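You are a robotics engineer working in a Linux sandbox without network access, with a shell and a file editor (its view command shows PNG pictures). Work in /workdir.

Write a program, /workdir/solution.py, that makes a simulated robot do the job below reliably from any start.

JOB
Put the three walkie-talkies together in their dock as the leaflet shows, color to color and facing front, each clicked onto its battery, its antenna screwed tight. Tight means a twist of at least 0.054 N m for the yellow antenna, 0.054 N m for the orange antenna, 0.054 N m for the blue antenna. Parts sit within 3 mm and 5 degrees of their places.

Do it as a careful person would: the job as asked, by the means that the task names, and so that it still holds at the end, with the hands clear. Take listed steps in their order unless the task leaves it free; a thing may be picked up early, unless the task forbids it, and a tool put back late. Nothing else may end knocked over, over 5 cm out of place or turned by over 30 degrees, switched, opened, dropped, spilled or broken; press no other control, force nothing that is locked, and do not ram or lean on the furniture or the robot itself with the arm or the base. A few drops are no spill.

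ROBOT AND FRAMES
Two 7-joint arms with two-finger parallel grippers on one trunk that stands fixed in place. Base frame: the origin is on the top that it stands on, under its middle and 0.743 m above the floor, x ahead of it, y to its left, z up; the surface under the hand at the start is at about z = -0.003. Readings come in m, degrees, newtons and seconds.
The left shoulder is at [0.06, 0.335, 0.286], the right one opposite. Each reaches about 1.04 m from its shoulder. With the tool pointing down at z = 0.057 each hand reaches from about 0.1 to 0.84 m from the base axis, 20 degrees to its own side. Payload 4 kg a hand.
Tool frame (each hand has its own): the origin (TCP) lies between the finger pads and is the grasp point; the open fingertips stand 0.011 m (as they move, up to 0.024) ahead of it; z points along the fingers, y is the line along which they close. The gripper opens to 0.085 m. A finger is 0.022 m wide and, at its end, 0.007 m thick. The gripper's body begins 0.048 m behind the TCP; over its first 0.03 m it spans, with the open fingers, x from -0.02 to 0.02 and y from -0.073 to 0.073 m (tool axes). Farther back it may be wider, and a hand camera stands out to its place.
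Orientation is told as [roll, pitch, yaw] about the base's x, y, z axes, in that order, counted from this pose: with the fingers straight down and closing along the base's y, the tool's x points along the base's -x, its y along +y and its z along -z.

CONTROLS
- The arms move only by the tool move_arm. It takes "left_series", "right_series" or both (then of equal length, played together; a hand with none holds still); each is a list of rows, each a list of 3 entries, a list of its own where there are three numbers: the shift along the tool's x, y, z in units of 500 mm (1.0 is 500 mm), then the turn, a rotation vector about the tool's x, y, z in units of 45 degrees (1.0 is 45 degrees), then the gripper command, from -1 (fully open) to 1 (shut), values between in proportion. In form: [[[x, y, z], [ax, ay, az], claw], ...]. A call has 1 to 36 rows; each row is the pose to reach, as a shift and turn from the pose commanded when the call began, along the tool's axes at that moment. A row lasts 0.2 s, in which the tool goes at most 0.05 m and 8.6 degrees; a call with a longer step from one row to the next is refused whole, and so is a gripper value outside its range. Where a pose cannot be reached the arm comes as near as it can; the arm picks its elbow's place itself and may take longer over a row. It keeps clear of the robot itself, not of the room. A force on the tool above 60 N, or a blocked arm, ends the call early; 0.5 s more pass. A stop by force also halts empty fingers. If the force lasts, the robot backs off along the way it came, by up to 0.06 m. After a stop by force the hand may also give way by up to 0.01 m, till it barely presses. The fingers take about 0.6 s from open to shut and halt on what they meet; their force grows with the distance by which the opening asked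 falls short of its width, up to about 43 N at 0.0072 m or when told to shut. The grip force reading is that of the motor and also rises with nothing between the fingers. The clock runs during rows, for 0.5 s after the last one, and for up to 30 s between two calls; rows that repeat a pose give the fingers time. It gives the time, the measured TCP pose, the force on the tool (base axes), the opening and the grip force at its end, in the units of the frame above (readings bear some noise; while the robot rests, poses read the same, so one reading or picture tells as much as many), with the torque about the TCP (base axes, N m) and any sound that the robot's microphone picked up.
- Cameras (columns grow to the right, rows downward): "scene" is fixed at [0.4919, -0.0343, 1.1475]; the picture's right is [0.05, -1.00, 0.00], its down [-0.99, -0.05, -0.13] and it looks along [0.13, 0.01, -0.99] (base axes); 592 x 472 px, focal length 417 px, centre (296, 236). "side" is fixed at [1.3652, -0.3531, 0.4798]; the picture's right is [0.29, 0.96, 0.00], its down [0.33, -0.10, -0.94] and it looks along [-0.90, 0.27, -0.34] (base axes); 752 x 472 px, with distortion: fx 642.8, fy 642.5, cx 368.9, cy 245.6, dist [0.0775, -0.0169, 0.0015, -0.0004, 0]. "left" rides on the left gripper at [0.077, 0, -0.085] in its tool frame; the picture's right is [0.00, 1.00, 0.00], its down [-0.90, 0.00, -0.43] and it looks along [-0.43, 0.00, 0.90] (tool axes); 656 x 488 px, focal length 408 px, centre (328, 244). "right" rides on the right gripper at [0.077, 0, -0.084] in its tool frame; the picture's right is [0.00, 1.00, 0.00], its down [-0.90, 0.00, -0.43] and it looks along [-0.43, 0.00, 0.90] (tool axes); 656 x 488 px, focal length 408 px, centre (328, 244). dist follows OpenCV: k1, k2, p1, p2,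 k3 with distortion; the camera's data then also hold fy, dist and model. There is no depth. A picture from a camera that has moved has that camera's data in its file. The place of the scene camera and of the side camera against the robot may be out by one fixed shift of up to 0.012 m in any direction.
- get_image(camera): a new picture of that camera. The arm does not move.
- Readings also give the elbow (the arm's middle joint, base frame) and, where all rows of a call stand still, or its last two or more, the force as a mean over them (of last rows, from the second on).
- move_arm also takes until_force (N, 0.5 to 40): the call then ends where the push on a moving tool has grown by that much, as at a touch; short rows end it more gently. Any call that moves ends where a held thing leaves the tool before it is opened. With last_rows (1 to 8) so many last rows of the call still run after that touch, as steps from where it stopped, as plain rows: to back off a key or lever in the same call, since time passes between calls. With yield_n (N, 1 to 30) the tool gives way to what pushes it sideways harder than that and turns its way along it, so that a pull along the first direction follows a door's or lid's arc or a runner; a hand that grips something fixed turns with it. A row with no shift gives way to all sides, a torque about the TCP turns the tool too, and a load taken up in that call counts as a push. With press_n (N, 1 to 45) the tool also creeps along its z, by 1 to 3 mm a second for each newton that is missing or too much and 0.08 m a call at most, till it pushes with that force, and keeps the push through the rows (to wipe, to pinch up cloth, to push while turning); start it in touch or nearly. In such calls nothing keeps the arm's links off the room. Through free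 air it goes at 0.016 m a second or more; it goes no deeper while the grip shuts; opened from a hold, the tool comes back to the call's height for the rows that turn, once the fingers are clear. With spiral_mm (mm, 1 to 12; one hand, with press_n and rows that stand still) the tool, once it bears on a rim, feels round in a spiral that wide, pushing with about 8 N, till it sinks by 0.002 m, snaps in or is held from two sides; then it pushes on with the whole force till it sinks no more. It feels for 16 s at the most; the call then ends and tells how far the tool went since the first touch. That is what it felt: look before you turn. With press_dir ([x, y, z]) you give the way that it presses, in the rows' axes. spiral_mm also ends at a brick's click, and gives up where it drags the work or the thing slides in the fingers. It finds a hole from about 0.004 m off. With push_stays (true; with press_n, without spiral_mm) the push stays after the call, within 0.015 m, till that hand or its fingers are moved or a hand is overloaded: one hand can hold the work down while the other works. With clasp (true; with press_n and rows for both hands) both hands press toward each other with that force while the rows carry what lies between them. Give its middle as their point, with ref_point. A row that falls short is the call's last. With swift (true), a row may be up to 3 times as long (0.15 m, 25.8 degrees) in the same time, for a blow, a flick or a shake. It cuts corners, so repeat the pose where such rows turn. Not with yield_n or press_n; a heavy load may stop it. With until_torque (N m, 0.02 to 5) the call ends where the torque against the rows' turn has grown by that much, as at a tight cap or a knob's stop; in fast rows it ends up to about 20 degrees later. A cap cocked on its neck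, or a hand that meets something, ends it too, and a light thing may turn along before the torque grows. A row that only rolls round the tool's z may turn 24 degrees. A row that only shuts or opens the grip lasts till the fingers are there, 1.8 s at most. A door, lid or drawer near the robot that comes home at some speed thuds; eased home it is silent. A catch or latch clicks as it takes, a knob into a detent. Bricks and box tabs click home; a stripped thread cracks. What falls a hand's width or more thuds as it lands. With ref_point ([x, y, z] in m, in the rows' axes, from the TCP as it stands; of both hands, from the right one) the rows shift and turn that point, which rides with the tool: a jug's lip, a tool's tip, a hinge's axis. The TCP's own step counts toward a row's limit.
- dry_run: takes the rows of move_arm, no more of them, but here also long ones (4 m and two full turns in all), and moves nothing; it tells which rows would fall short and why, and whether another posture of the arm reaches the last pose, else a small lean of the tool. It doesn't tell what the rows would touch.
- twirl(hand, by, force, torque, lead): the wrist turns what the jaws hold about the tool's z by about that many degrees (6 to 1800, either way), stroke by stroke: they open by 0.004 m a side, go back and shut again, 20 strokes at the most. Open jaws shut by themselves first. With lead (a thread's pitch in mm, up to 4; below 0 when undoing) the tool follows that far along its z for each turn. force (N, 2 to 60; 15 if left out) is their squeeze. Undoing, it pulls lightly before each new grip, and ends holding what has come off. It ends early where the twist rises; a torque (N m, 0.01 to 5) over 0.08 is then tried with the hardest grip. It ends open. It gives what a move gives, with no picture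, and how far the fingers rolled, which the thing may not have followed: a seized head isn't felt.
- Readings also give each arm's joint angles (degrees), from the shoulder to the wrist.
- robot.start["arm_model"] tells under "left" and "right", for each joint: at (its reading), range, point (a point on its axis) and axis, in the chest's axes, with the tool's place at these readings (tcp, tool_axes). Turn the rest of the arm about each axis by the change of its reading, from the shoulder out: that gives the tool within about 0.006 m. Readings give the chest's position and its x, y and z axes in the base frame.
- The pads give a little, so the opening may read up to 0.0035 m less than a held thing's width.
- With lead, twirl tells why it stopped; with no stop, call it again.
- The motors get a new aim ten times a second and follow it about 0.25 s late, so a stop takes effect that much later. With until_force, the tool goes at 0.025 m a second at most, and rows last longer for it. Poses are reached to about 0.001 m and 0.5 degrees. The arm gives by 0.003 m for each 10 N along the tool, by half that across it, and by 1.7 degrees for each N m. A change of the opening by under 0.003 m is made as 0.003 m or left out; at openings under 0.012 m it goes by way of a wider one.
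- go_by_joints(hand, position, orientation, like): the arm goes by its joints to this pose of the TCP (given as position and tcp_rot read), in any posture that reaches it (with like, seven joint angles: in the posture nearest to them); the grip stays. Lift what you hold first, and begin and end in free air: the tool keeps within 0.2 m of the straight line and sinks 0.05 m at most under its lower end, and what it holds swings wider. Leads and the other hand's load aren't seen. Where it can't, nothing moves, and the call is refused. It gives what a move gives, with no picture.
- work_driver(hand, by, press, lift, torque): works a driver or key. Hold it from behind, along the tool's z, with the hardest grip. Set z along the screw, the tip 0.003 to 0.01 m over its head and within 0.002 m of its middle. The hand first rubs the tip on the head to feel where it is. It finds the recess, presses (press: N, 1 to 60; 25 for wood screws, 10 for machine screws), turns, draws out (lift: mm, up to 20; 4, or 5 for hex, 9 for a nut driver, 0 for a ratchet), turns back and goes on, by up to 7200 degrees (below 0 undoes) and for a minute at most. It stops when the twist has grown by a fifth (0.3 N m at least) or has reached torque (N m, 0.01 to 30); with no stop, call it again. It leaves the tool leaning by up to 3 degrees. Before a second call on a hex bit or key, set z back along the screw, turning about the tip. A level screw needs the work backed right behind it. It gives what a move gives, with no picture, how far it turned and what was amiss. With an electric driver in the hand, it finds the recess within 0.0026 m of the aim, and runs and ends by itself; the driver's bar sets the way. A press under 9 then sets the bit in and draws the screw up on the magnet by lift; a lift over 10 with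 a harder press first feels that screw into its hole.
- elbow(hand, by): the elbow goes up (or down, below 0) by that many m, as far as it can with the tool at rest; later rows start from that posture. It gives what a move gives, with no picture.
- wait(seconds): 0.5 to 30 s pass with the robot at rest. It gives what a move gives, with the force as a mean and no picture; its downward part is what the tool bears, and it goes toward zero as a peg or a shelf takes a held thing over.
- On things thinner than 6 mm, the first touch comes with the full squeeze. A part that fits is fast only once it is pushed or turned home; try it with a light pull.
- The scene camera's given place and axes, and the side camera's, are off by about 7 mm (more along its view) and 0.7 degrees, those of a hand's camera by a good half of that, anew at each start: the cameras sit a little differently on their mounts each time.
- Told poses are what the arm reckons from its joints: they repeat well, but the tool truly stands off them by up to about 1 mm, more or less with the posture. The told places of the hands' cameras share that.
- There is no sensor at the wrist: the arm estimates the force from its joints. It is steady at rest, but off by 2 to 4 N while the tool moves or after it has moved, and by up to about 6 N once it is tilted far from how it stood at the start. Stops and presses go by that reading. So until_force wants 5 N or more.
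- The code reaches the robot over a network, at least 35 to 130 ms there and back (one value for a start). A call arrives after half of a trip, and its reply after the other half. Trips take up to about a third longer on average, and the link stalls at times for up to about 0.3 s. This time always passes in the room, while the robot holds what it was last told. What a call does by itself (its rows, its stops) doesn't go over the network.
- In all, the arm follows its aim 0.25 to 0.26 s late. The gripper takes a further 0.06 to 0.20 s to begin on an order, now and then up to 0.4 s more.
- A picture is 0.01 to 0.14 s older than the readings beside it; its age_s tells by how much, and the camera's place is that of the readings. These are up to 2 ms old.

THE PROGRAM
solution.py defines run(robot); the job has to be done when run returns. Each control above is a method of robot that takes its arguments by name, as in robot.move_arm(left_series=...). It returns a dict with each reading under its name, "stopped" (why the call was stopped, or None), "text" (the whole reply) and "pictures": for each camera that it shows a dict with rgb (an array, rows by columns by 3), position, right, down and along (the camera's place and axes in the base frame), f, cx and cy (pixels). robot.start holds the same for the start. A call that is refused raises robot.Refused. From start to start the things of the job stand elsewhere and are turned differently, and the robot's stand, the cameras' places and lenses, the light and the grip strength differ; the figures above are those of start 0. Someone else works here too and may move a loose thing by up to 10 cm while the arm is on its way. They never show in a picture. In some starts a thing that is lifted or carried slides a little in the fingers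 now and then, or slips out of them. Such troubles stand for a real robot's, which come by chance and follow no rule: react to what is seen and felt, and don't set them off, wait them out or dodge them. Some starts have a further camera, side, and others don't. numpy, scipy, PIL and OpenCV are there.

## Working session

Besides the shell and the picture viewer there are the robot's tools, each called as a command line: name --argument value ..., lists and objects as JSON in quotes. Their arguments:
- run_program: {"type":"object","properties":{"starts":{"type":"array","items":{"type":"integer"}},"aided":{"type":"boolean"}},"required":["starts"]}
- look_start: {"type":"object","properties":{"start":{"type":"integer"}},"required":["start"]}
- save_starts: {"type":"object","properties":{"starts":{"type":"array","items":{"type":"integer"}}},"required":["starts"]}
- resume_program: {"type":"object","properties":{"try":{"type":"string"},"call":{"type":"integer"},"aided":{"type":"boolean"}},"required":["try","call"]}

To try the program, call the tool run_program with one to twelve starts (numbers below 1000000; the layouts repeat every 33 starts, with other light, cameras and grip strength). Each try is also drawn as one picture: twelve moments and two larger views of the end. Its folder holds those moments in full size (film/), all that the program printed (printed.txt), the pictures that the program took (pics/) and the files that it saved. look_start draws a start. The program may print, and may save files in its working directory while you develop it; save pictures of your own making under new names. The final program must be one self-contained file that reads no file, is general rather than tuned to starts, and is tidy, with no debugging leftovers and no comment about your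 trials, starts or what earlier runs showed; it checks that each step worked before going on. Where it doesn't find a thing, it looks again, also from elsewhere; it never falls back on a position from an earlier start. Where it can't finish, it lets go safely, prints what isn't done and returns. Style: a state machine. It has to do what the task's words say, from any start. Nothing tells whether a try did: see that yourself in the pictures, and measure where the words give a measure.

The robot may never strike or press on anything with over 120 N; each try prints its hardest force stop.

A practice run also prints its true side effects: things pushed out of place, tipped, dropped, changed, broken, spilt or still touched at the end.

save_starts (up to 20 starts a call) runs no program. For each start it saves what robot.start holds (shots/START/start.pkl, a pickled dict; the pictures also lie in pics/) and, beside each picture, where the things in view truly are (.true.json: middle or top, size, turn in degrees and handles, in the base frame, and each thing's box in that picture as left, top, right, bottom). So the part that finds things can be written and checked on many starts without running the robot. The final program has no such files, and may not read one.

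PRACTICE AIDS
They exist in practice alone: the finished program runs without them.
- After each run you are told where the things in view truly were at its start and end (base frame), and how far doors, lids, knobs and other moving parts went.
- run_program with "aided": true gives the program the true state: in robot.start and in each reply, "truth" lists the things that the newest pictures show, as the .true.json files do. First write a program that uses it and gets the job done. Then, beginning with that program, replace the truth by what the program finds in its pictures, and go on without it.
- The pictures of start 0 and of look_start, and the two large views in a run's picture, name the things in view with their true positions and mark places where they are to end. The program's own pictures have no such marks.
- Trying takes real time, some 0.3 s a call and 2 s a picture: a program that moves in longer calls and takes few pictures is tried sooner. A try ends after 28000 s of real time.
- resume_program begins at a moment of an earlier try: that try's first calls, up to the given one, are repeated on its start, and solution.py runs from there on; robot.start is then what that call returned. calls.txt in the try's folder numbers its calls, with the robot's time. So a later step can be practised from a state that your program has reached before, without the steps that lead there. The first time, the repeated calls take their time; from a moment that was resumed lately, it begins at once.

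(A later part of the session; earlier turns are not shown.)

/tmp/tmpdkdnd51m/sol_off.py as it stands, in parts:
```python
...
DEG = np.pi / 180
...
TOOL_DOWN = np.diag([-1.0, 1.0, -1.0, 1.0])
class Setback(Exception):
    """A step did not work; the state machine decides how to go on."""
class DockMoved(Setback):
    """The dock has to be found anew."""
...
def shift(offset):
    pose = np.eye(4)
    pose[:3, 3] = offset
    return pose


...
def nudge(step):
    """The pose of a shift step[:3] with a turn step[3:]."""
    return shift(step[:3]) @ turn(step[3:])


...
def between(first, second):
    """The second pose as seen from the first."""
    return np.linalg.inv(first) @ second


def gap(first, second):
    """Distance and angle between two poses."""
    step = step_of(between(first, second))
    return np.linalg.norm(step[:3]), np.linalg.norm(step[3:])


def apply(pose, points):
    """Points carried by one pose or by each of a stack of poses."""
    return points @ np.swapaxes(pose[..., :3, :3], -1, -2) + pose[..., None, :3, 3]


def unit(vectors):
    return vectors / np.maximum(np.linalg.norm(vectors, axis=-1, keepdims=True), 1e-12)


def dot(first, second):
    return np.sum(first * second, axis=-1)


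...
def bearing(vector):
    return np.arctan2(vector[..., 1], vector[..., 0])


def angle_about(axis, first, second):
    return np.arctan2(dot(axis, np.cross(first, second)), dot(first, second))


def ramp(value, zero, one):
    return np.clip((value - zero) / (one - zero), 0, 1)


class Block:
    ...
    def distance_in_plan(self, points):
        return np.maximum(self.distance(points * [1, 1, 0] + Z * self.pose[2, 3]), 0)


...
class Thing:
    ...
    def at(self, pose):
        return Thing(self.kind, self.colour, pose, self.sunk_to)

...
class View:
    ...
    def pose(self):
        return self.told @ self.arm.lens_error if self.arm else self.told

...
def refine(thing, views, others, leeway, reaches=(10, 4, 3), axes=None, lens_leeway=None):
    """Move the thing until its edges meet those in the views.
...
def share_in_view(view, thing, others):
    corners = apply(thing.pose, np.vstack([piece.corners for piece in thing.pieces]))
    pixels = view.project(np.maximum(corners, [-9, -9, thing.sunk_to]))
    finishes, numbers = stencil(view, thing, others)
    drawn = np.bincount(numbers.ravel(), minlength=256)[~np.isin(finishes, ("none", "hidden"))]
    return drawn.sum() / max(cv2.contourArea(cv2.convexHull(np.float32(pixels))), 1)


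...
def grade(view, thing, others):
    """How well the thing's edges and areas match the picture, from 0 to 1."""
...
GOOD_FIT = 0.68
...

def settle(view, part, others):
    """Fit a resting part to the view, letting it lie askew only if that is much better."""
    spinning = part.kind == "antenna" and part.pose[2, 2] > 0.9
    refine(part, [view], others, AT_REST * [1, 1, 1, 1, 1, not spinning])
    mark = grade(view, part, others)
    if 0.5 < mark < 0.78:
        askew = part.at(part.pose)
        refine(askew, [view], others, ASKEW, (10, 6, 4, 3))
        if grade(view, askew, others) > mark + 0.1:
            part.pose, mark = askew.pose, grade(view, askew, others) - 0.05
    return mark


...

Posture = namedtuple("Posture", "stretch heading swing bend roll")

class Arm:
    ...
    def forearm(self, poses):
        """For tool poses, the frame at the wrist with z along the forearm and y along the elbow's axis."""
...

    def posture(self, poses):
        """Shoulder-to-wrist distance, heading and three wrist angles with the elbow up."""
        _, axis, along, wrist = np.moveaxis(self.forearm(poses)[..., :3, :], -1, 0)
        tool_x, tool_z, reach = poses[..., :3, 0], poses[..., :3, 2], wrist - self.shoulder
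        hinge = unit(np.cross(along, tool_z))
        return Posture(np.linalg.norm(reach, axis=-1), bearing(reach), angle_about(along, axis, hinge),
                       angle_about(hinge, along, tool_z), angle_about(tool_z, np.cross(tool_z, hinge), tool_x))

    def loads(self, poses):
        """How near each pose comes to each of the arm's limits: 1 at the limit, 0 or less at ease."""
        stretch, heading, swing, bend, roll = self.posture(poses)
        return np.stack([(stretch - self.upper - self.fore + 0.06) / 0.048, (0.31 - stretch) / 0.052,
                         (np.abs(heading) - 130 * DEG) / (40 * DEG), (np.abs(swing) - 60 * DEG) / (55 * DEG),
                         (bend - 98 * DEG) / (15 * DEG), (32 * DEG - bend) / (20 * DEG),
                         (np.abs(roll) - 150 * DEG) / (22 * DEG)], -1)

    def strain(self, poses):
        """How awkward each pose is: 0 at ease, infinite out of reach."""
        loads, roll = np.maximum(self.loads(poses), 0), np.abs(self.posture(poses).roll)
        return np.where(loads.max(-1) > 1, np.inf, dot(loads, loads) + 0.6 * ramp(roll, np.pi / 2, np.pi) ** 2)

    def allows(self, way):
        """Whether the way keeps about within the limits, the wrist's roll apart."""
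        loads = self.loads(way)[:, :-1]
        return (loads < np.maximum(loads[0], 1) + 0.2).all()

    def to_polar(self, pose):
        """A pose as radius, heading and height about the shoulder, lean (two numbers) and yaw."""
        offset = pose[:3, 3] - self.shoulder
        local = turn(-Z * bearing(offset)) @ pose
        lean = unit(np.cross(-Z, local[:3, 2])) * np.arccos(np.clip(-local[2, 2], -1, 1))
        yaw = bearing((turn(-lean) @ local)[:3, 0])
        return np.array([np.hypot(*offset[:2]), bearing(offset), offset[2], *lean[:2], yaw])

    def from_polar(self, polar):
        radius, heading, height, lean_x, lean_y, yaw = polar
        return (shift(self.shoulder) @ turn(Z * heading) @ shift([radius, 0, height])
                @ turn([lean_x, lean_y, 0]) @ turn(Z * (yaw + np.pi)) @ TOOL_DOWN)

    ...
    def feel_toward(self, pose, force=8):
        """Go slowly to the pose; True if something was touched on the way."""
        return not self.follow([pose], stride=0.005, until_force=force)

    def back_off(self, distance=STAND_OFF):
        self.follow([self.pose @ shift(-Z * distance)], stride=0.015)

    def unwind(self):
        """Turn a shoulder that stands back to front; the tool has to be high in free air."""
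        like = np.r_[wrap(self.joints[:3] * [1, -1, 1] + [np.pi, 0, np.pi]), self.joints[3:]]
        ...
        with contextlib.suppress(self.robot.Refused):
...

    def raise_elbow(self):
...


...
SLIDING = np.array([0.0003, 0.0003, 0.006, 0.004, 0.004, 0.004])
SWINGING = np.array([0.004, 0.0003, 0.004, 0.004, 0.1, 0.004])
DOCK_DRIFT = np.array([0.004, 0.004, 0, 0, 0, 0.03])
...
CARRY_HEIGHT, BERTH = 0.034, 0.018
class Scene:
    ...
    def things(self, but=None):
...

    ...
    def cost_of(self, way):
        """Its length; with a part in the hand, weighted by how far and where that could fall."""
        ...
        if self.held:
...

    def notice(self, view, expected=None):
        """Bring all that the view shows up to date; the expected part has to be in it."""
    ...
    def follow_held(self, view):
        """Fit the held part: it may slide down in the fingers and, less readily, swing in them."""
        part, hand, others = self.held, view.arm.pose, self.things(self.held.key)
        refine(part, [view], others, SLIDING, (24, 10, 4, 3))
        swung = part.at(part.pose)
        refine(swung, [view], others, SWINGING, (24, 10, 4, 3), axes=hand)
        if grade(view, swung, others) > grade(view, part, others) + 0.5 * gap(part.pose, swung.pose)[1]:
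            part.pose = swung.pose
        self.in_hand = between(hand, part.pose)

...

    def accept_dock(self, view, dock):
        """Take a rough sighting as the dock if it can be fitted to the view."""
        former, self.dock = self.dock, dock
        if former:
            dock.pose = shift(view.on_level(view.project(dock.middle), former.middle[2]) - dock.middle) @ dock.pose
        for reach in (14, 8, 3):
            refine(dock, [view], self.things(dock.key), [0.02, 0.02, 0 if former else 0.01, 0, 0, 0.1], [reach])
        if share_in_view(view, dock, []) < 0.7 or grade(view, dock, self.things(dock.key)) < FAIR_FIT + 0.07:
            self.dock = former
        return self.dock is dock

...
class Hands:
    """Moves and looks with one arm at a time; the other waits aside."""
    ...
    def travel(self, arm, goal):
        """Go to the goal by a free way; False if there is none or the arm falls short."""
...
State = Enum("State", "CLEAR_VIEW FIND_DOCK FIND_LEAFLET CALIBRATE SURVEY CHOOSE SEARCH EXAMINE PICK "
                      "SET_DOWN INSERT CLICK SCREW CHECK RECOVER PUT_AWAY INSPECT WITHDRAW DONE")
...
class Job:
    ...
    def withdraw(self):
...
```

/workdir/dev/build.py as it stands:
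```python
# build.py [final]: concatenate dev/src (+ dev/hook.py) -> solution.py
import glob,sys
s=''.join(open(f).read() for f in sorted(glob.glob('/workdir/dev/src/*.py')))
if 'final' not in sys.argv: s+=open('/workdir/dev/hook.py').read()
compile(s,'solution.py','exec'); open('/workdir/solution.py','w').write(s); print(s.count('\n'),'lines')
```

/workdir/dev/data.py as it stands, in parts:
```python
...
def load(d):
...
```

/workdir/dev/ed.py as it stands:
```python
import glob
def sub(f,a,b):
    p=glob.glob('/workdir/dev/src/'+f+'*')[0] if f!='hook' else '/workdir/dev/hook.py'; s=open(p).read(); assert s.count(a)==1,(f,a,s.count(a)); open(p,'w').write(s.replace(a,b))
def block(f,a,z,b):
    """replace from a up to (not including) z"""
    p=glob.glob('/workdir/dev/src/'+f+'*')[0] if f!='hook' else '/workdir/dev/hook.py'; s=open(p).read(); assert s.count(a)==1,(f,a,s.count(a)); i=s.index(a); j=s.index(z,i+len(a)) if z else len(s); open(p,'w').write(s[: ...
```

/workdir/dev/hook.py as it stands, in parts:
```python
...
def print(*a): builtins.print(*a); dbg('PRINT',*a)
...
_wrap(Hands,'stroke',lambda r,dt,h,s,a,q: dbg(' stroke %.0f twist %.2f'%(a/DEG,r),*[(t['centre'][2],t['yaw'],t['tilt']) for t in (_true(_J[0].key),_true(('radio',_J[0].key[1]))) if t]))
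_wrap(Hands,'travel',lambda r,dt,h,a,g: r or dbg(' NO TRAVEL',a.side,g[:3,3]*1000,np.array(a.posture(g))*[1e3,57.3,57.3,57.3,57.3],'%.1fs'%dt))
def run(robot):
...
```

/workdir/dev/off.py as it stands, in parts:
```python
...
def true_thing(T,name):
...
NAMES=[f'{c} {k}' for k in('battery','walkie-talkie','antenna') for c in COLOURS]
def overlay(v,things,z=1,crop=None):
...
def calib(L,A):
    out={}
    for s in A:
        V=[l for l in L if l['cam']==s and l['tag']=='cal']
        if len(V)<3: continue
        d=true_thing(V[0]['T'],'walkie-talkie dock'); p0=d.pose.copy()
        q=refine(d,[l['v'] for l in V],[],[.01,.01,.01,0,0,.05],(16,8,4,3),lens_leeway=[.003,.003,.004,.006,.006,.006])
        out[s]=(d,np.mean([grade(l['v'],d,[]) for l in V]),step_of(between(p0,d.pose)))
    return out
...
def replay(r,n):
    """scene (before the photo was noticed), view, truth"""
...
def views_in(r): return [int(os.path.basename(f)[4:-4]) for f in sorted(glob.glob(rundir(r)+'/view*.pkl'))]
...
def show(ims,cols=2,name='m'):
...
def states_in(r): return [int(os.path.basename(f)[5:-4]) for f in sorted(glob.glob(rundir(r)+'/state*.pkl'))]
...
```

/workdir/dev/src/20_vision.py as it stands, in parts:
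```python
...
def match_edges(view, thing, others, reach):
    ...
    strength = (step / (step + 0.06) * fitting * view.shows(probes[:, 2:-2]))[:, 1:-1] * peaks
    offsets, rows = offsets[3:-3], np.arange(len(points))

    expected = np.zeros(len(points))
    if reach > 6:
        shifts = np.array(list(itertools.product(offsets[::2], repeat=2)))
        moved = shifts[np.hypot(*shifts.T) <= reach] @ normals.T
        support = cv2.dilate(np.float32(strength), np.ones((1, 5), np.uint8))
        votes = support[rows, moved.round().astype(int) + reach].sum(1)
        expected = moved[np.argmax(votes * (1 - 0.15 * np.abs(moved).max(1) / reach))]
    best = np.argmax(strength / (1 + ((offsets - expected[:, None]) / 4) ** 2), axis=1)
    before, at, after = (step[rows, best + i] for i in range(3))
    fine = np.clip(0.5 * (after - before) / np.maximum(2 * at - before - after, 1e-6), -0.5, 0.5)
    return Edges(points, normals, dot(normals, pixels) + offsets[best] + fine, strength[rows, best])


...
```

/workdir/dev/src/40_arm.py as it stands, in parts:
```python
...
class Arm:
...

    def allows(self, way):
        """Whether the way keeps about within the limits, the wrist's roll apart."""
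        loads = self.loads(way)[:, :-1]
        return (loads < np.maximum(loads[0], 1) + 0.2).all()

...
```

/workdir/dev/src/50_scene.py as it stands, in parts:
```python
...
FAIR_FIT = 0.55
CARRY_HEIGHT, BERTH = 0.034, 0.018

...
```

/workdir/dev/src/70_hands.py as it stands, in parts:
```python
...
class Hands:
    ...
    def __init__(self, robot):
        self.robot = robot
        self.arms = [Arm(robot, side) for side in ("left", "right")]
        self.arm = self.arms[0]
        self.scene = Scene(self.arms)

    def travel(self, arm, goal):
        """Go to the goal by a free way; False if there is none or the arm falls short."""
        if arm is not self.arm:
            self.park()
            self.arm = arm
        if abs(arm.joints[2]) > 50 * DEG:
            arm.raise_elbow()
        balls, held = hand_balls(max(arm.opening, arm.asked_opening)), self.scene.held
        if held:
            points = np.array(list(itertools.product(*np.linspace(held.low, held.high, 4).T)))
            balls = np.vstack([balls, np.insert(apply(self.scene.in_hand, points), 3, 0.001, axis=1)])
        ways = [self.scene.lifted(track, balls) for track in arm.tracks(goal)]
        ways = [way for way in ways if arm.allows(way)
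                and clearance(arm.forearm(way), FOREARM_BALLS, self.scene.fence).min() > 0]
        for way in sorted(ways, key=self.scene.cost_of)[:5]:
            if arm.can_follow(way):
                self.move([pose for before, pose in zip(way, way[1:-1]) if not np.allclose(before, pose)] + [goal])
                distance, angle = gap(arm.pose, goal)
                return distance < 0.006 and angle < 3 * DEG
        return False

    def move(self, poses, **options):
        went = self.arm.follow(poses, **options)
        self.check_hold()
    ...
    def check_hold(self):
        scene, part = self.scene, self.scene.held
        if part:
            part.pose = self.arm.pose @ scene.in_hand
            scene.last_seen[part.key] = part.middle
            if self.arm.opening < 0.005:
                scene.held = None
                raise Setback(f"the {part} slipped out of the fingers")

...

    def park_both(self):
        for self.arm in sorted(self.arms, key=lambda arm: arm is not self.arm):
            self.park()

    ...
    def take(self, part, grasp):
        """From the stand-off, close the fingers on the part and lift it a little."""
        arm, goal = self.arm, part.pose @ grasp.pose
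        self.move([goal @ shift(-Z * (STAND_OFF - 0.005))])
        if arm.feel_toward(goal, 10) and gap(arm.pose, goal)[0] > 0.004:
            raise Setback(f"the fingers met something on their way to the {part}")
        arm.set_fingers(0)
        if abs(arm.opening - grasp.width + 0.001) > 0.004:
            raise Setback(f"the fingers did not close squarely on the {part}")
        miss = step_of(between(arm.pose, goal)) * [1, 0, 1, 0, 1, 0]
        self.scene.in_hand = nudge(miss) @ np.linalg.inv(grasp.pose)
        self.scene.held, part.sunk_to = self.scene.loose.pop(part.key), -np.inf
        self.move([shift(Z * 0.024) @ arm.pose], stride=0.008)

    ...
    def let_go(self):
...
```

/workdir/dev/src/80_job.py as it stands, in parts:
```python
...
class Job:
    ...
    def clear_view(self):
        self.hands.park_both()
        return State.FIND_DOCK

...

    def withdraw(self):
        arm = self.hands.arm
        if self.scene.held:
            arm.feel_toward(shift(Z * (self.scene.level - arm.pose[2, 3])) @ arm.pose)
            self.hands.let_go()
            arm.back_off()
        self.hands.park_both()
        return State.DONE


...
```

```bash
cd /workdir
dev/py - <<'E'
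from ed import *
sub('30','''def settle(view, part, others):''','''def fit_near(view, thing, others, leeway, offsets):
    """The best fit of the thing and its grade, begun at one offset after another until one is good."""
    fits = []
    for offset in offsets:
        fit = thing.at(shift(offset) @ thing.pose)
        refine(fit, [view], others, leeway, (20, 8, 4, 3))
        fits.append((fit, grade(view, fit, others)))
        if fits[-1][1] > 0.8:
            break
    return max(fits, key=lambda fit: fit[1])


def settle(view, part, others):''')
block('50','''        refine(part, [view], others, SLIDING, (24, 10, 4, 3))''','''    def accept_dock''','''        slid, mark = fit_near(view, part, others, SLIDING, np.outer((0, 0.01, 0.02), -Z))
        swung = part.at(slid.pose)
        refine(swung, [view], others, SWINGING, (24, 10, 4, 3), axes=hand)
        better = grade(view, swung, others) > mark + 0.5 * gap(slid.pose, swung.pose)[1]
        part.pose = swung.pose if better else slid.pose
        self.in_hand = between(hand, part.pose)

    def follow_dock(self, view):
        """Fit the dock anew if the view is from right over it or shows most of it."""
        dock, others = self.dock, self.things(self.dock.key)
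        overhead = dock.block().distance_in_plan(view.arm.pose[:3, 3]) < 0.03
        if share_in_view(view, dock, others) > (0.1 if overhead else 0.7):
            offsets = np.array([(0, 0), (1, 0), (-1, 0), (0, 1), (0, -1)]) @ dock.pose[:3, :2].T * 0.013
            fit, mark = fit_near(view, dock, others, DOCK_DRIFT, offsets)
            if mark < GOOD_FIT:
                raise DockMoved("the dock is not where it was")
            self.dock = fit

''')
E
cat > /tmp/c.py <<'E'
from off import *
import random
random.seed(1); res=[]; held=[]
for r in sorted(glob.glob('/workdir/runs/019_*')):
    first=states_in(r)[0]
    for n in [n for n in views_in(r) if n>first]:
        if random.random()>.45 and not (r.endswith('18') and n<100): continue
        s,v,T=replay(r,n); t=true_thing(T,'walkie-talkie dock'); t.pose[2,3]=s.dock.pose[2,3]
        out=[]
        for off in ((0,0),(.008,0),(-.005,.004),(.02,-.008),(.05,0),(0,.06)):
            s.dock=d=t.at(t.pose@shift([*off,0]))
            if s.held and off==(0,0):
                s.follow_held(v); k=s.held.key; c=T[f"{k[1]} {'walkie-talkie' if k[0]=='radio' else k[0]}"]['centre']
                held.append((r[-7:],n,k[0],(apply(s.held.pose,np.array([[0,0,{'battery':.033,'radio':.046,'antenna':.0375}[k[0]]]]))[0]-c)*1000,grade(v,s.held,s.things(k))))
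            try:
                s.follow_dock(v)
                if s.dock is d: break
                out.append(gap(s.dock.pose,t.pose)[0]*1000)
            except DockMoved: out.append(-1)
        if out: res.append(out); (out[0]<0 or max(out)>3) and print(r[-7:],n,np.array(out),'sh %.2f'%share_in_view(v,t,s.things(t.key)))
R=np.array(res); print(len(R),(R<0).mean(0),np.percentile(R,[50,90,100],axis=0))
print(np.percentile([np.abs(h[3]) for h in held],[50,90,100],axis=0),np.percentile([h[4] for h in held],[0,5,50]))
for h in held:
    if np.abs(h[3]).max()>2.5 or h[4]<.7: print(h)
E
time dev/py /tmp/c.py
```

```text
_start0 120 [ 0.59  1.78  0.59 28.68 -1.   -1.  ] sh 0.41
_start0 234 [ 0.24  7.9   0.18 10.23 -1.   -1.  ] sh 0.30
_start0 236 [ 0.19  7.77  0.17  9.6  -1.   -1.  ] sh 0.25
_start0 243 [ 0.21  7.76  0.18 10.14] sh 0.20
_start0 346 [ 0.35  0.26  0.41  6.97 -1.   -1.  ] sh 0.74
start10 111 [ 0.8   7.68  0.82 -1.  ] sh 0.15
start10 116 [ 1.    7.78  1.03 -1.  ] sh 0.22
start11 72 [ 0.42  7.6   0.43 20.47 -1.   -1.  ] sh 0.43
start11 181 [ 0.92  7.14  1.    6.63 -1.   -1.  ] sh 0.50
start11 190 [ 0.68  7.3   0.74 -1.   -1.   -1.  ] sh 0.66
start11 202 [ 0.66  0.56  0.72  6.93 -1.   -1.  ] sh 0.74
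start14 79 [ 1.39  9.29  1.39 20.34 -1.   -1.  ] sh 0.25
start14 81 [ 1.13  8.57  1.13 20.64 -1.   -1.  ] sh 0.18
start17 95 [ 0.42  0.44  0.41  6.28 -1.   -1.  ] sh 0.51
start17 112 [ 0.1   0.11  0.1   0.12 34.73 -1.  ] sh 0.46
start17 114 [ 0.2   8.32  0.2  20.41 34.84 -1.  ] sh 0.42
start18 73 [ 1.44  8.44  1.45 20.96 36.83 -1.  ] sh 0.46
start18 75 [ 1.23  1.24  1.25 21.16 -1.   -1.  ] sh 0.43
start18 80 [ 1.36  1.37  1.37 21.04 -1.   -1.  ] sh 0.43
start18 85 [ 1.75  2.09  1.74 21.57 -1.   -1.  ] sh 0.69
start18 154 [ 2.15  8.87  2.16 20.79 -1.   -1.  ] sh 0.15
start18 166 [ 2.17  2.17  2.18 20.5  -1.   -1.  ] sh 0.15
start18 184 [ 2.04  2.04  2.05 20.84 -1.   -1.  ] sh 0.16
start18 214 [ 0.79  7.83  0.82 16.15] sh 0.19
start18 238 [ 0.41  8.06  0.45 16.29] sh 0.19
start18 341 [ 1.52  1.56  1.5   8.61 -1.   -1.  ] sh 0.52
start18 350 [ 1.34  8.5   1.34  8.64 -1.   -1.  ] sh 0.67
start18 381 [ 1.91  1.88  8.99 -1.   -1.   -1.  ] sh 0.69
start19 75 [ 0.38  7.55  0.38 14.02 37.77 -1.  ] sh 0.45
start19 94 [ 1.43  6.6   1.45 -1.  ] sh 0.15
start19 114 [ 1.7   1.84  1.84  5.08 -1.   -1.  ] sh 0.48
start19 133 [ 0.42  8.55  0.43  0.54 -1.   -1.  ] sh 0.28
start19 188 [ 1.    6.95  1.04 -1.   -1.   -1.  ] sh 0.67
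start20 75 [ 0.71  7.63  0.7  15.79 36.7  -1.  ] sh 0.42
start20 92 [ 0.81  0.82  0.81  0.84 37.   -1.  ] sh 0.47
start20 94 [ 0.96  2.39  0.91 28.91 -1.   -1.  ] sh 0.41
start21 76 [ 0.89  8.68  0.89  7.92 -1.   -1.  ] sh 0.21
start21 95 [ 1.02  7.4   1.02 19.87 -1.   -1.  ] sh 0.41
_start3 79 [ 0.8   7.99  0.8  20.84 37.44 -1.  ] sh 0.38
_start3 96 [ 0.2   8.5   0.19 20.51 -1.   -1.  ] sh 0.12
_start3 101 [ 0.25  8.22  0.24 20.17 -1.   -1.  ] sh 0.13
_start3 116 [ 1.5   1.51  1.48  1.7  37.09 -1.  ] sh 0.44
_start3 118 [ 1.12  2.42  1.03 29.57 -1.   -1.  ] sh 0.39
_start4 82 [ 0.76  0.77  0.77  0.67 34.23 -1.  ] sh 0.22
_start4 84 [ 1.19  1.19  1.19 20.31 -1.   -1.  ] sh 0.16
_start4 89 [ 0.96  0.96  0.97 15.89 -1.   -1.  ] sh 0.27
_start4 143 [ 1.07  8.72  0.95 10.86] sh 0.19
_start4 152 [ 1.01  1.2   0.87  8.62 -1.   -1.  ] sh 0.37
_start4 164 [ 0.86  8.84  0.82  9.08 -1.   -1.  ] sh 0.44
_start4 171 [ 0.83  8.93  0.78  9.36 -1.   -1.  ] sh 0.64
_start4 183 [ 0.87  8.93  0.81  9.66 -1.   -1.  ] sh 0.71
_start8 165 [ 0.68  0.75  0.74  8.71 -1.   -1.  ] sh 0.72Traceback (most recent call last):
  File "/tmp/c.py", line 21, in <module>
    R=np.array(res); print(len(R),(R<0).mean(0),np.percentile(R,[50,90,100],axis=0))
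ValueError: setting an array element with a sequence. The requested array has an inhomogeneous shape after 1 dimensions. The detected shape was (163,) + inhomogeneous part.

real	1m3.659s
user	1m3.328s
sys	0m0.260s
```

```bash
cd /workdir; dev/py - <<'E'
from ed import *
sub('20','''        votes = support[rows, moved.round().astype(int) + reach].sum(1)
        expected = moved[np.argmax(votes * (1 - 0.15 * np.abs(moved).max(1) / reach))]
''','''        votes = support[rows, moved.round().astype(int) + reach] * (1 - 0.2 * np.abs(moved) / reach)
        expected = moved[votes.sum(1).argmax()]
''')
sub('30','(20, 8, 4, 3))','(30, 10, 4, 3))')
E
sed -i 's/if s.dock is d: break/if s.dock is d and not out: break/; s/out.append(gap(s.dock.pose,t.pose)\[0\]\*1000)/out.append(0 if s.dock is d else gap(s.dock.pose,t.pose)[0]*1000)/' /tmp/c.py; time dev/py /tmp/c.py
```

```text
_start0 234 [ 0.24  0.36  0.18  7.8  -1.   -1.  ] sh 0.30
_start0 236 [ 0.19  0.22  0.17  9.6  -1.   -1.  ] sh 0.25
_start0 243 [ 0.21  0.26  0.18 10.14  0.   -1.  ] sh 0.33
start10 111 [ 0.8   7.68  0.82 -1.    0.   -1.  ] sh 0.14
start10 116 [ 1.    0.98  1.03  8.73  0.   -1.  ] sh 0.26
start11 181 [ 0.92  0.81  1.    6.76 -1.   -1.  ] sh 0.50
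start11 202 [ 0.66  0.57  0.72  6.93 -1.   -1.  ] sh 0.74
start17 112 [ 0.1   0.11  0.1   0.12 34.71 -1.  ] sh 0.46
start17 114 [ 0.2   0.18  0.2   0.22 34.84 -1.  ] sh 0.42
start18 73 [ 1.44  8.44  1.45 16.36 36.83 -1.  ] sh 0.46
start18 154 [ 2.15  8.89  2.16  8.68 -1.   -1.  ] sh 0.15
start18 166 [ 2.17  2.16  2.18  8.54 -1.   -1.  ] sh 0.15
start18 184 [ 2.05  2.04  2.05  8.82 -1.   -1.  ] sh 0.16
start18 208 [ 0.47  0.44  0.46  5.3   0.   -1.  ] sh 0.19
start18 214 [ 0.79  7.82  0.82  5.42  0.   -1.  ] sh 0.18
start18 226 [ 0.74  0.76  0.79  5.16  0.   -1.  ] sh 0.18
start18 238 [ 0.41  0.4   0.45  5.63  0.   -1.  ] sh 0.18
start18 350 [ 1.34  1.37  1.34  8.64 29.14 -1.  ] sh 0.67
start18 374 [ 1.74  1.73  9.61  1.66 -1.   -1.  ] sh 0.42
start18 381 [ 1.9   1.88  8.96 -1.   -1.   -1.  ] sh 0.69
start19 75 [ 0.38  0.37  0.38 14.01 37.77 -1.  ] sh 0.45
start19 94 [ 1.43  6.6   1.45  6.5   0.   -1.  ] sh 0.15
start20 75 [ 0.71  0.7   0.7   0.71 36.71 -1.  ] sh 0.42
start20 92 [ 0.81  0.82  0.81  0.84 37.   -1.  ] sh 0.47
_start3 79 [ 0.8   0.8   0.8   0.82 37.44 -1.  ] sh 0.38
_start3 101 [ 0.25  8.22  0.24  0.19 -1.   -1.  ] sh 0.13
_start3 116 [ 1.5   1.51  1.48  1.69 30.35 -1.  ] sh 0.44
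_start4 82 [ 0.76  0.77  0.77  0.73 34.22 -1.  ] sh 0.22
_start4 143 [ 1.07  1.26  0.95  8.92  0.   -1.  ] sh 0.32
_start4 152 [ 1.01  1.21  0.87  8.64 -1.   -1.  ] sh 0.37
_start4 164 [ 0.86  8.83  0.82  9.08 -1.   -1.  ] sh 0.44
_start4 171 [ 0.83  8.94  0.78  9.35 -1.   -1.  ] sh 0.64
_start4 183 [ 0.87  0.97  0.81  9.66 -1.   -1.  ] sh 0.71
_start8 165 [ 0.68  0.75  0.73  8.7  -1.   -1.  ] sh 0.72
163 [0.   0.01 0.   0.14 0.87 0.96] [[ 0.85  0.91  0.83  0.91 -1.   -1.  ]
 [ 1.73  2.19  1.75  6.9   0.   -1.  ]
 [ 2.83  8.94  9.61 16.36 37.77  0.  ]]
[[0.4  0.43 0.64]
 [0.93 1.34 1.38]
 [1.51 1.99 2.49]] [0.6  0.76 0.91]
('start18', 191, 'battery', array([-0.48, -1.54, -0.98]), np.float64(0.6046261468739073))
real	1m11.522s
user	1m11.388s
sys	0m0.256s
```

```bash
cd /workdir; dev/py - <<'E'
from ed import *
block('30','''def fit_near(''','''def settle(''','''def fit_near(view, thing, others, leeway, offsets):
    """The best of the fits begun at these offsets from the thing's place, and its grade."""
    fits = [thing.at(shift(offset) @ thing.pose) for offset in offsets]
    for fit in fits:
        refine(fit, [view], others, leeway, (24, 8, 4, 3))
    return max(((fit, grade(view, fit, others)) for fit in fits), key=lambda graded: graded[1])


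''')
sub('50','''            offsets = np.array([(0, 0), (1, 0), (-1, 0), (0, 1), (0, -1)]) @ dock.pose[:3, :2].T * 0.013
''','''            offsets = np.outer((0, 0.009, -0.009, 0.02, -0.02, 0.04, -0.04), dock.pose[:3, 0])
''')
E
time dev/py /tmp/c.py; dev/py - <<'E'
from off import *
ims=[]
for r,n in (('019_start18',191),('019_start18',95)):
    s,v,T=replay(r,n); s.notice(v); ims.append(overlay(v,s.things()))
show(ims,2)
E
```

```text
_start0 120 [ 0.56  0.57  0.57  1.01  5.13 -1.  ] sh 0.41
_start0 236 [ 0.18  0.19  0.17  0.27 12.94 -1.  ] sh 0.25
start11 72 [ 0.44  0.43  0.43  0.43  7.6  -1.  ] sh 0.43
start11 181 [ 0.92  0.93  1.    0.49 88.14 -1.  ] sh 0.50
start11 190 [ 0.59  0.61  0.66  0.33 88.1  -1.  ] sh 0.66
start14 81 [ 1.13  1.13  1.13 -1.    8.76 -1.  ] sh 0.18
start17 95 [ 0.44  0.42  0.41  0.43  6.38 -1.  ] sh 0.51
start17 112 [ 0.1   0.11  0.1   0.11  7.69 -1.  ] sh 0.46
start17 114 [ 0.2   0.2   0.18 -1.    8.55 -1.  ] sh 0.42
start18 73 [ 1.44  1.44  1.45  1.42  8.47 -1.  ] sh 0.46
start18 75 [ 1.25  1.23  1.25 -1.   15.73 -1.  ] sh 0.43
start18 80 [ 1.37  1.36  1.37 -1.   13.3  -1.  ] sh 0.43
start18 85 [ 1.75  1.75  1.77  1.72 15.68 -1.  ] sh 0.69
start18 154 [ 2.15  2.15  2.17 -1.   15.57 -1.  ] sh 0.15
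start18 166 [ 2.17  2.17  2.18 -1.   15.25 -1.  ] sh 0.15
start18 374 [ 1.74  1.74  9.58  1.73  1.75 -1.  ] sh 0.42
start18 381 [ 2.51  1.94  8.97  2.5   1.92 -1.  ] sh 0.69
start19 75 [ 0.38  0.37  0.38  0.39  7.56 -1.  ] sh 0.45
start20 75 [ 0.7   0.7   0.7   0.71  7.66 -1.  ] sh 0.42
start20 94 [ 0.96  0.96  0.92  1.29  5.1  -1.  ] sh 0.41
start21 95 [ 1.02  1.02  1.02  1.02  7.42 -1.  ] sh 0.41
_start3 79 [ 0.8   0.8   0.8  37.46  8.01 -1.  ] sh 0.38
_start3 94 [ 0.28  0.28  0.28  0.26  8.99 -1.  ] sh 0.20
_start3 96 [ 0.2   0.2   0.19  0.43  8.8  -1.  ] sh 0.12
_start3 101 [ 0.25  0.25  0.24 -1.   12.73 -1.  ] sh 0.13
_start3 118 [ 1.12  1.23  1.05  1.42  5.85 -1.  ] sh 0.39
_start3 300 [ 1.06  1.05  1.02  1.07  8.96 -1.  ] sh 0.71
_start4 84 [ 1.19  1.19  1.19 -1.    8.9  -1.  ] sh 0.16
_start4 164 [ 0.86  0.86  0.82  0.79  8.93 -1.  ] sh 0.44
_start4 171 [ 0.83  0.82  0.86  0.8   9.07 -1.  ] sh 0.64
_start4 183 [ 0.76  0.87  0.81  0.76 14.42 -1.  ] sh 0.71
_start8 165 [ 0.62  0.75  0.71  0.67 15.81 -1.  ] sh 0.72
163 [0.   0.01 0.   0.21 0.28 0.96] [[ 0.83  0.84  0.83  0.74  0.65 -1.  ]
 [ 1.75  1.75  1.83  1.7   8.79 -1.  ]
 [ 2.89  2.93  9.58 37.46 88.14  0.  ]]
[[0.4  0.42 0.61]
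 [0.94 1.3  1.4 ]
 [1.51 1.99 2.49]] [0.6  0.76 0.91]
('start18', 191, 'battery', array([-0.49, -1.54, -0.98]), np.float64(0.6046261468739073))
real	2m19.386s
user	2m19.197s
sys	0m0.243s
```

View /workdir/dev/m.png

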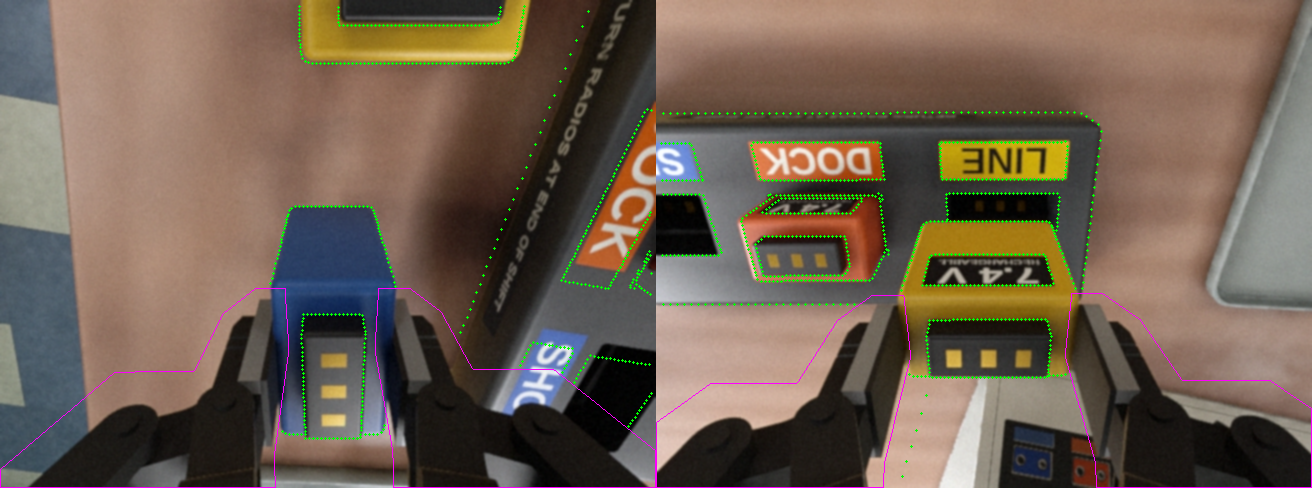

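```bash
cd /workdir; dev/py - <<'E'
from ed import *
sub('50','(0, 0.009, -0.009, 0.02, -0.02, 0.04, -0.04)','(0, 0.009, -0.009, 0.02, -0.02)')
sub('40','"stretch heading swing bend roll"','"stretch heading stoop swing bend roll"')
block('40','''    def posture(self, poses):''','''    def strain(''','''    def posture(self, poses):
        """With the elbow up: the wrist's distance and heading, the upper arm's slant, the wrist's angles."""
        _, axis, along, wrist = np.moveaxis(self.forearm(poses)[..., :3, :], -1, 0)
        tool_x, tool_z, reach = poses[..., :3, 0], poses[..., :3, 2], wrist - self.shoulder
        hinge = unit(np.cross(along, tool_z))
        return Posture(np.linalg.norm(reach, axis=-1), bearing(reach), angle_about(axis, Z, reach - self.fore * along),
                       angle_about(along, axis, hinge), angle_about(hinge, along, tool_z),
                       angle_about(tool_z, np.cross(tool_z, hinge), tool_x))

    def loads(self, poses):
        """How near each pose comes to each of the arm's limits: 1 at the limit, 0 or less at ease.

        An upright upper arm counts as a limit, since the shoulder turns back to front there.
        """
        stretch, heading, stoop, swing, bend, roll = self.posture(poses)
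        return np.stack([(stretch - self.upper - self.fore + 0.06) / 0.048, (0.31 - stretch) / 0.052,
                         (np.abs(heading) - 130 * DEG) / (40 * DEG), (16 * DEG - stoop) / (12 * DEG),
                         (np.abs(swing) - 60 * DEG) / (55 * DEG), (bend - 98 * DEG) / (15 * DEG),
                         (32 * DEG - bend) / (20 * DEG), (np.abs(roll) - 150 * DEG) / (22 * DEG)], -1)

''')
sub('hook','[1e3,57.3,57.3,57.3,57.3]','[1e3,57.3,57.3,57.3,57.3,57.3]')
E
dev/py - <<'E'
from off import *
for i in range(33):
    R=types.SimpleNamespace(start=pickle.load(open('/workdir/shots/%d/start.pkl'%i,'rb'))); h=Hands(R)
    T={}
    for f in glob.glob('/workdir/shots/%d/pics/*.true.json'%i):
        j=json.load(open(f)); j=j if isinstance(j,list) else j.get('things',j)
        for t in j: T[t['name']]=t
    out=[]
    for a in h.arms:
        out.append('%s stoop %3.0f j %s'%(a.side[0],a.posture(a.pose).stoop/DEG,np.round(a.joints[:3]/DEG)))
    for n in NAMES:
        if n in T:
            for a in h.arms:
                st=[a.posture(shift(T[n]['centre'][:2]+[z])@TOOL_DOWN).stoop/DEG for z in (.08,.19)]
                if st[1]<8: out.append('%s %s %.0f %.0f'%(a.side[0],n[:9],*st))
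    print(i,*out,sep=' | ')
E
```

```text
0 | l stoop  18 j [ -1.  22. -40.] | r stoop  14 j [-41.  31. -79.] | l yellow wa 20 4 | l orange wa 15 -7 | l blue walk 18 0
1 | l stoop  21 j [ 17.  22. -22.] | r stoop  13 j [36. 23. 72.] | l yellow wa 19 2 | l orange wa 17 -2
2 | l stoop  22 j [  7.  26. -35.] | r stoop  13 j [-18.  20. -52.]
3 | l stoop  36 j [ 20.  37. -22.] | r stoop  18 j [35. 28. 67.] | l orange wa 20 3
4 | l stoop  22 j [ 22.  23. -16.] | r stoop   6 j [-138.  -40.  -73.] | l yellow wa 19 2 | l orange wa 15 -5 | l blue walk 22 7
5 | l stoop  18 j [ 15.  19. -20.] | r stoop  22 j [-58.  22.  -1.] | l yellow wa 20 4 | l orange wa 15 -7 | l blue walk 20 3
6 | l stoop   8 j [ 1.  9. 34.] | r stoop  27 j [53. 27.  2.] | l yellow wa 22 7 | l blue walk 16 -3
7 | l stoop  22 j [  9.  26. -32.] | r stoop  18 j [-35.  37. -76.]
8 | l stoop  16 j [ -3.  20. -40.] | r stoop  19 j [-33.  37. -73.]
9 | l stoop  23 j [43. 23. -4.] | r stoop  20 j [10. 24. 48.] | l yellow wa 19 1 | l orange wa 15 -6 | l blue walk 19 1
10 | l stoop  32 j [ 10.  37. -37.] | r stoop  11 j [-55.  40. -93.]
11 | l stoop  21 j [ 18.  23. -22.] | r stoop  13 j [-39.  22. -57.]
12 | l stoop  34 j [ 20.  35. -20.] | r stoop  14 j [45. 27. 78.]
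13 | l stoop  24 j [ 30.  25. -10.] | r stoop  12 j [31. 19. 66.] | l yellow wa 19 2 | l orange wa 13 -11 | l blue walk 17 -2
14 | l stoop  41 j [32. 41. -7.] | r stoop   0 j [118. -31.  72.] | l yellow wa 20 3 | l orange wa 16 -5 | l blue walk 21 5
15 | l stoop  39 j [ 27.  40. -16.] | r stoop  16 j [12. 19. 47.]
16 | l stoop  32 j [ 15.  34. -27.] | r stoop  15 j [38. 27. 76.] | l yellow wa 23 8 | l orange wa 19 1
17 | l stoop  32 j [ 14.  35. -29.] | r stoop   5 j [111. -33.  80.] | l yellow wa 17 -2 | l orange wa 16 -4
18 | l stoop  34 j [ 16.  36. -25.] | r stoop  23 j [34. 34. 66.] | l orange wa 16 -4 | l blue walk 20 3
19 | l stoop  26 j [ 22.  27. -19.] | r stoop  14 j [-48.  41. -88.]
20 | l stoop  25 j [ 22.  27. -20.] | r stoop  24 j [30. 35. 65.] | l orange wa 19 2 | l blue walk 18 -0
21 | l stoop  39 j [ 24.  40. -20.] | r stoop  23 j [-28.  23.  14.] | l yellow wa 22 6 | l orange wa 16 -3 | l blue walk 19 1
22 | l stoop  27 j [ 28.  28. -12.] | r stoop  13 j [-42.  32. -80.] | l yellow wa 19 2 | l orange wa 13 -10 | l blue walk 17 -1
23 | l stoop  34 j [ 20.  36. -22.] | r stoop   5 j [-36.   5.  26.] | l orange wa 18 -0 | l blue walk 22 7
24 | l stoop  18 j [  4.  21. -35.] | r stoop  17 j [-24.  24. -51.]
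25 | l stoop  33 j [ 17.  35. -24.] | r stoop  27 j [27. 38. 64.] | l yellow wa 20 3 | l orange wa 15 -6 | l blue walk 22 7
26 | l stoop  32 j [ 12.  35. -31.] | r stoop  16 j [-43.  42. -87.] | l yellow wa 16 -4 | l orange wa 12 -13 | l blue walk 14 -7
27 | l stoop  22 j [ 10.  24. -31.] | r stoop  12 j [-46.  33. -84.]
28 | l stoop  19 j [  7.  22. -33.] | r stoop   1 j [118. -31.  73.] | l yellow wa 17 -2 | l orange wa 15 -6 | l blue walk 23 8
29 | l stoop  15 j [ -8.  21. -48.] | r stoop  15 j [-37.  31. -75.]
30 | l stoop  14 j [ -4.  17. -40.] | r stoop  20 j [-30.  38. -71.]
31 | l stoop  44 j [ 34.  45. -10.] | r stoop  14 j [12. 15. 32.] | l yellow wa 22 7 | l orange wa 19 1 | l blue walk 22 7
32 | l stoop  25 j [51. 25.  1.] | r stoop  25 j [-15.  27.  30.] | r yellow ba 20 4 | r orange ba 22 7 | r blue batt 18 -1 | r yellow an 13 -10 | r orange an 15 -7 | r blue ante 19 1
```

```bash
cd /workdir; dev/py - <<'E'
from ed import *
block('40','''    def loads(self, poses):''','''    def allows(''','''    def loads(self, poses):
        """How near each pose comes to each of the arm's limits: 1 at the limit, 0 or less at ease."""
        stretch, heading, _, swing, bend, roll = self.posture(poses)
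        return np.stack([(stretch - self.upper - self.fore + 0.06) / 0.048, (0.31 - stretch) / 0.052,
                         (np.abs(heading) - 130 * DEG) / (40 * DEG), (np.abs(swing) - 60 * DEG) / (55 * DEG),
                         (bend - 98 * DEG) / (15 * DEG), (32 * DEG - bend) / (20 * DEG),
                         (np.abs(roll) - 150 * DEG) / (22 * DEG)], -1)

    def rearing(self, poses):
        """From 0 to 1 as the upper arm comes upright, where the shoulder tends to turn back to front."""
        return ramp(self.posture(poses).stoop, 16 * DEG, 0)

    def strain(self, poses):
        """How awkward each pose is: 0 at ease, infinite out of reach."""
        loads, roll = np.maximum(self.loads(poses), 0), np.abs(self.posture(poses).roll)
        unease = dot(loads, loads) + 0.6 * ramp(roll, np.pi / 2, np.pi) ** 2 + 0.4 * self.rearing(poses)
        return np.where(loads.max(-1) > 1, np.inf, unease)

''')
block('70','''    def travel(self, arm, goal):''','''        balls, held = hand_balls''','''    def travel(self, arm, goal):
        """Make the arm the working one and take it to the goal; False if it does not get there."""
        if arm is not self.arm:
            self.park()
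            self.arm = arm
        self.straighten()
        return self.go(goal)

    def straighten(self):
        """Bring a sagging elbow up, and turn a shoulder round that stands back to front."""
        arm = self.arm
        if abs(arm.joints[2]) > 50 * DEG:
            arm.raise_elbow()
        if abs(arm.joints[2]) > 90 * DEG:
            _, heading, *_, yaw = arm.to_polar(arm.pose)
            easing = heading - np.sign(arm.joints[0]) * np.array([0, 30, 60]) * DEG
            if any(self.go(arm.from_polar([0.38, aside, 0.12, 0, 0, np.clip(yaw, -1.5, 1.5)])) for aside in easing):
                arm.unwind()

    def go(self, goal):
        """Take the best free way to the goal; False if there is none or the arm falls short."""
        arm = self.arm
''')
sub('70','sorted(ways, key=self.scene.cost_of)[:5]','sorted(ways, key=lambda way: self.scene.cost_of(way) * (1 + arm.rearing(way).mean()))[:5]')
block('70','''            if self.arm.opening < 0.005:''','''    def park_both''','''            if self.arm.opening < self.grip_width - 0.005:
                raise Slipped(f"the {part} slipped in the fingers")

    def park(self):
        arm = self.arm
        yaw = np.clip(arm.to_polar(arm.pose)[5], -1.5, 1.5)
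        for heading in np.sign(arm.shoulder[1]) * np.array([60, 40, 80]) * DEG:
            if self.travel(arm, arm.from_polar([0.43, heading, 0.1, 0, 0, yaw])):
                return
        raise Setback(f"the {arm.side} arm finds no way aside")

''')
E
python3 - <<'E'
import pickle
for i in (0,6,32):
    s=pickle.load(open('/workdir/shots/%d/start.pkl'%i,'rb'))
    for a in ('left','right'): print(i,a,s[a+'_position'],s[a+'_joint angles'],s['arm_model'][a]['axis'][0])
E
```

```text
0 left [0.4391, 0.1358, 0.276] [-0.7, 22.5, -39.6, 90.0, 14.7, 72.9, 138.9] [0.0, 0.0, -1.0]
0 right [0.4637, -0.2834, 0.3368] [-40.6, 31.4, -78.8, 84.3, 30.8, 89.0, 143.0] [0.0, 0.0, 1.0]
6 left [0.3843, 0.4948, 0.3067] [1.4, 8.8, 33.5, 98.2, -5.0, 74.6, -146.7] [0.0, 0.0, -1.0]
6 right [0.3703, 0.0657, 0.3101] [53.1, 26.9, 2.3, 70.6, -1.1, 82.4, 129.1] [0.0, 0.0, 1.0]
32 left [0.373, -0.0487, 0.3275] [51.0, 25.0, 1.3, 70.5, -0.6, 84.5, 130.3] [0.0, 0.0, -1.0]
32 right [0.469, -0.5988, 0.2975] [-15.2, 26.6, 29.7, 76.2, -13.0, 80.4, -135.8] [0.0, 0.0, 1.0]
```

```bash
cd /workdir; dev/py - <<'E'
from ed import *
sub('70','''            easing = heading - np.sign(arm.joints[0]) * np.array([0, 30, 60]) * DEG
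            if any(self.go(arm.from_polar([0.38, aside, 0.12, 0, 0, np.clip(yaw, -1.5, 1.5)])) for aside in easing):
''','''            if any(self.go(arm.from_polar([0.38, heading + aside, 0.12, 0, 0, np.clip(yaw, -1.5, 1.5)]))
                   for aside in (0, 0.6, -0.6)):
''')
sub('70','''            if self.arm.opening < self.grip_width - 0.005:
                raise Slipped(f"the {part} slipped in the fingers")
''','''            if self.arm.opening < self.grip_width - 0.007:
                self.put_down_here()
                raise Setback(f"the {part} slipped out of the grasp")
''')
sub('70','''        self.arm = self.arms[0]
''','''        self.arm, self.grip_width = self.arms[0], 0.0
''')
sub('70','''        self.scene.in_hand = nudge(miss) @ np.linalg.inv(grasp.pose)
''','''        self.scene.in_hand, self.grip_width = nudge(miss) @ np.linalg.inv(grasp.pose), arm.opening
''')
s=open('/workdir/dev/src/70_hands.py').read()
s+='''
    def put_down_here(self):
        """Lower whatever is between the fingers until it rests, and let go."""
        arm, self.scene.held = self.arm, None
        if arm.opening > 0.005:
            arm.feel_toward(shift(Z * (self.scene.level - arm.pose[2, 3])) @ arm.pose, 6)
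            self.let_go()
            arm.back_off()
'''
open('/workdir/dev/src/70_hands.py','w').write(s)
block('80','''    def withdraw(self):''','''        self.hands.park_both()
        return State.DONE''','''    def withdraw(self):
        if self.scene.held:
            self.hands.put_down_here()
''')
sub('50','CARRY_HEIGHT, BERTH = 0.034, 0.018','CARRY_HEIGHT, BERTH = 0.04, 0.02')
E
python3 dev/build.py; dev/py /tmp/a.py
```

```text
1725 linesTraceback (most recent call last):
  File "/tmp/a.py", line 25, in <module>
    ok2=h.travel(a,goal); w=h.ways[-1]
  File "/tmp/tmpbgrdcltv/sol_off.py", line 1153, in travel
    return self.go(goal)
           ~~~~~~~^^^^^^
  File "/tmp/tmpbgrdcltv/sol_off.py", line 1178, in go
    self.move([pose for before, pose in zip(way, way[1:-1]) if not np.allclose(before, pose)] + [goal])
    ~~~~~~~~~^^^^^^^^^^^^^^^^^^^^^^^^^^^^^^^^^^^^^^^^^^^^^^^^^^^^^^^^^^^^^^^^^^^^^^^^^^^^^^^^^^^^^^^^^^
  File "/tmp/tmpbgrdcltv/sol_off.py", line 1185, in move
    self.check_hold()
    ~~~~~~~~~~~~~~~^^
  File "/tmp/tmpbgrdcltv/sol_off.py", line 1194, in check_hold
    if self.arm.opening < self.grip_width - 0.007:
                          ^^^^^^^^^^^^^^^
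AttributeError: 'Hands' object has no attribute 'grip_width'
```

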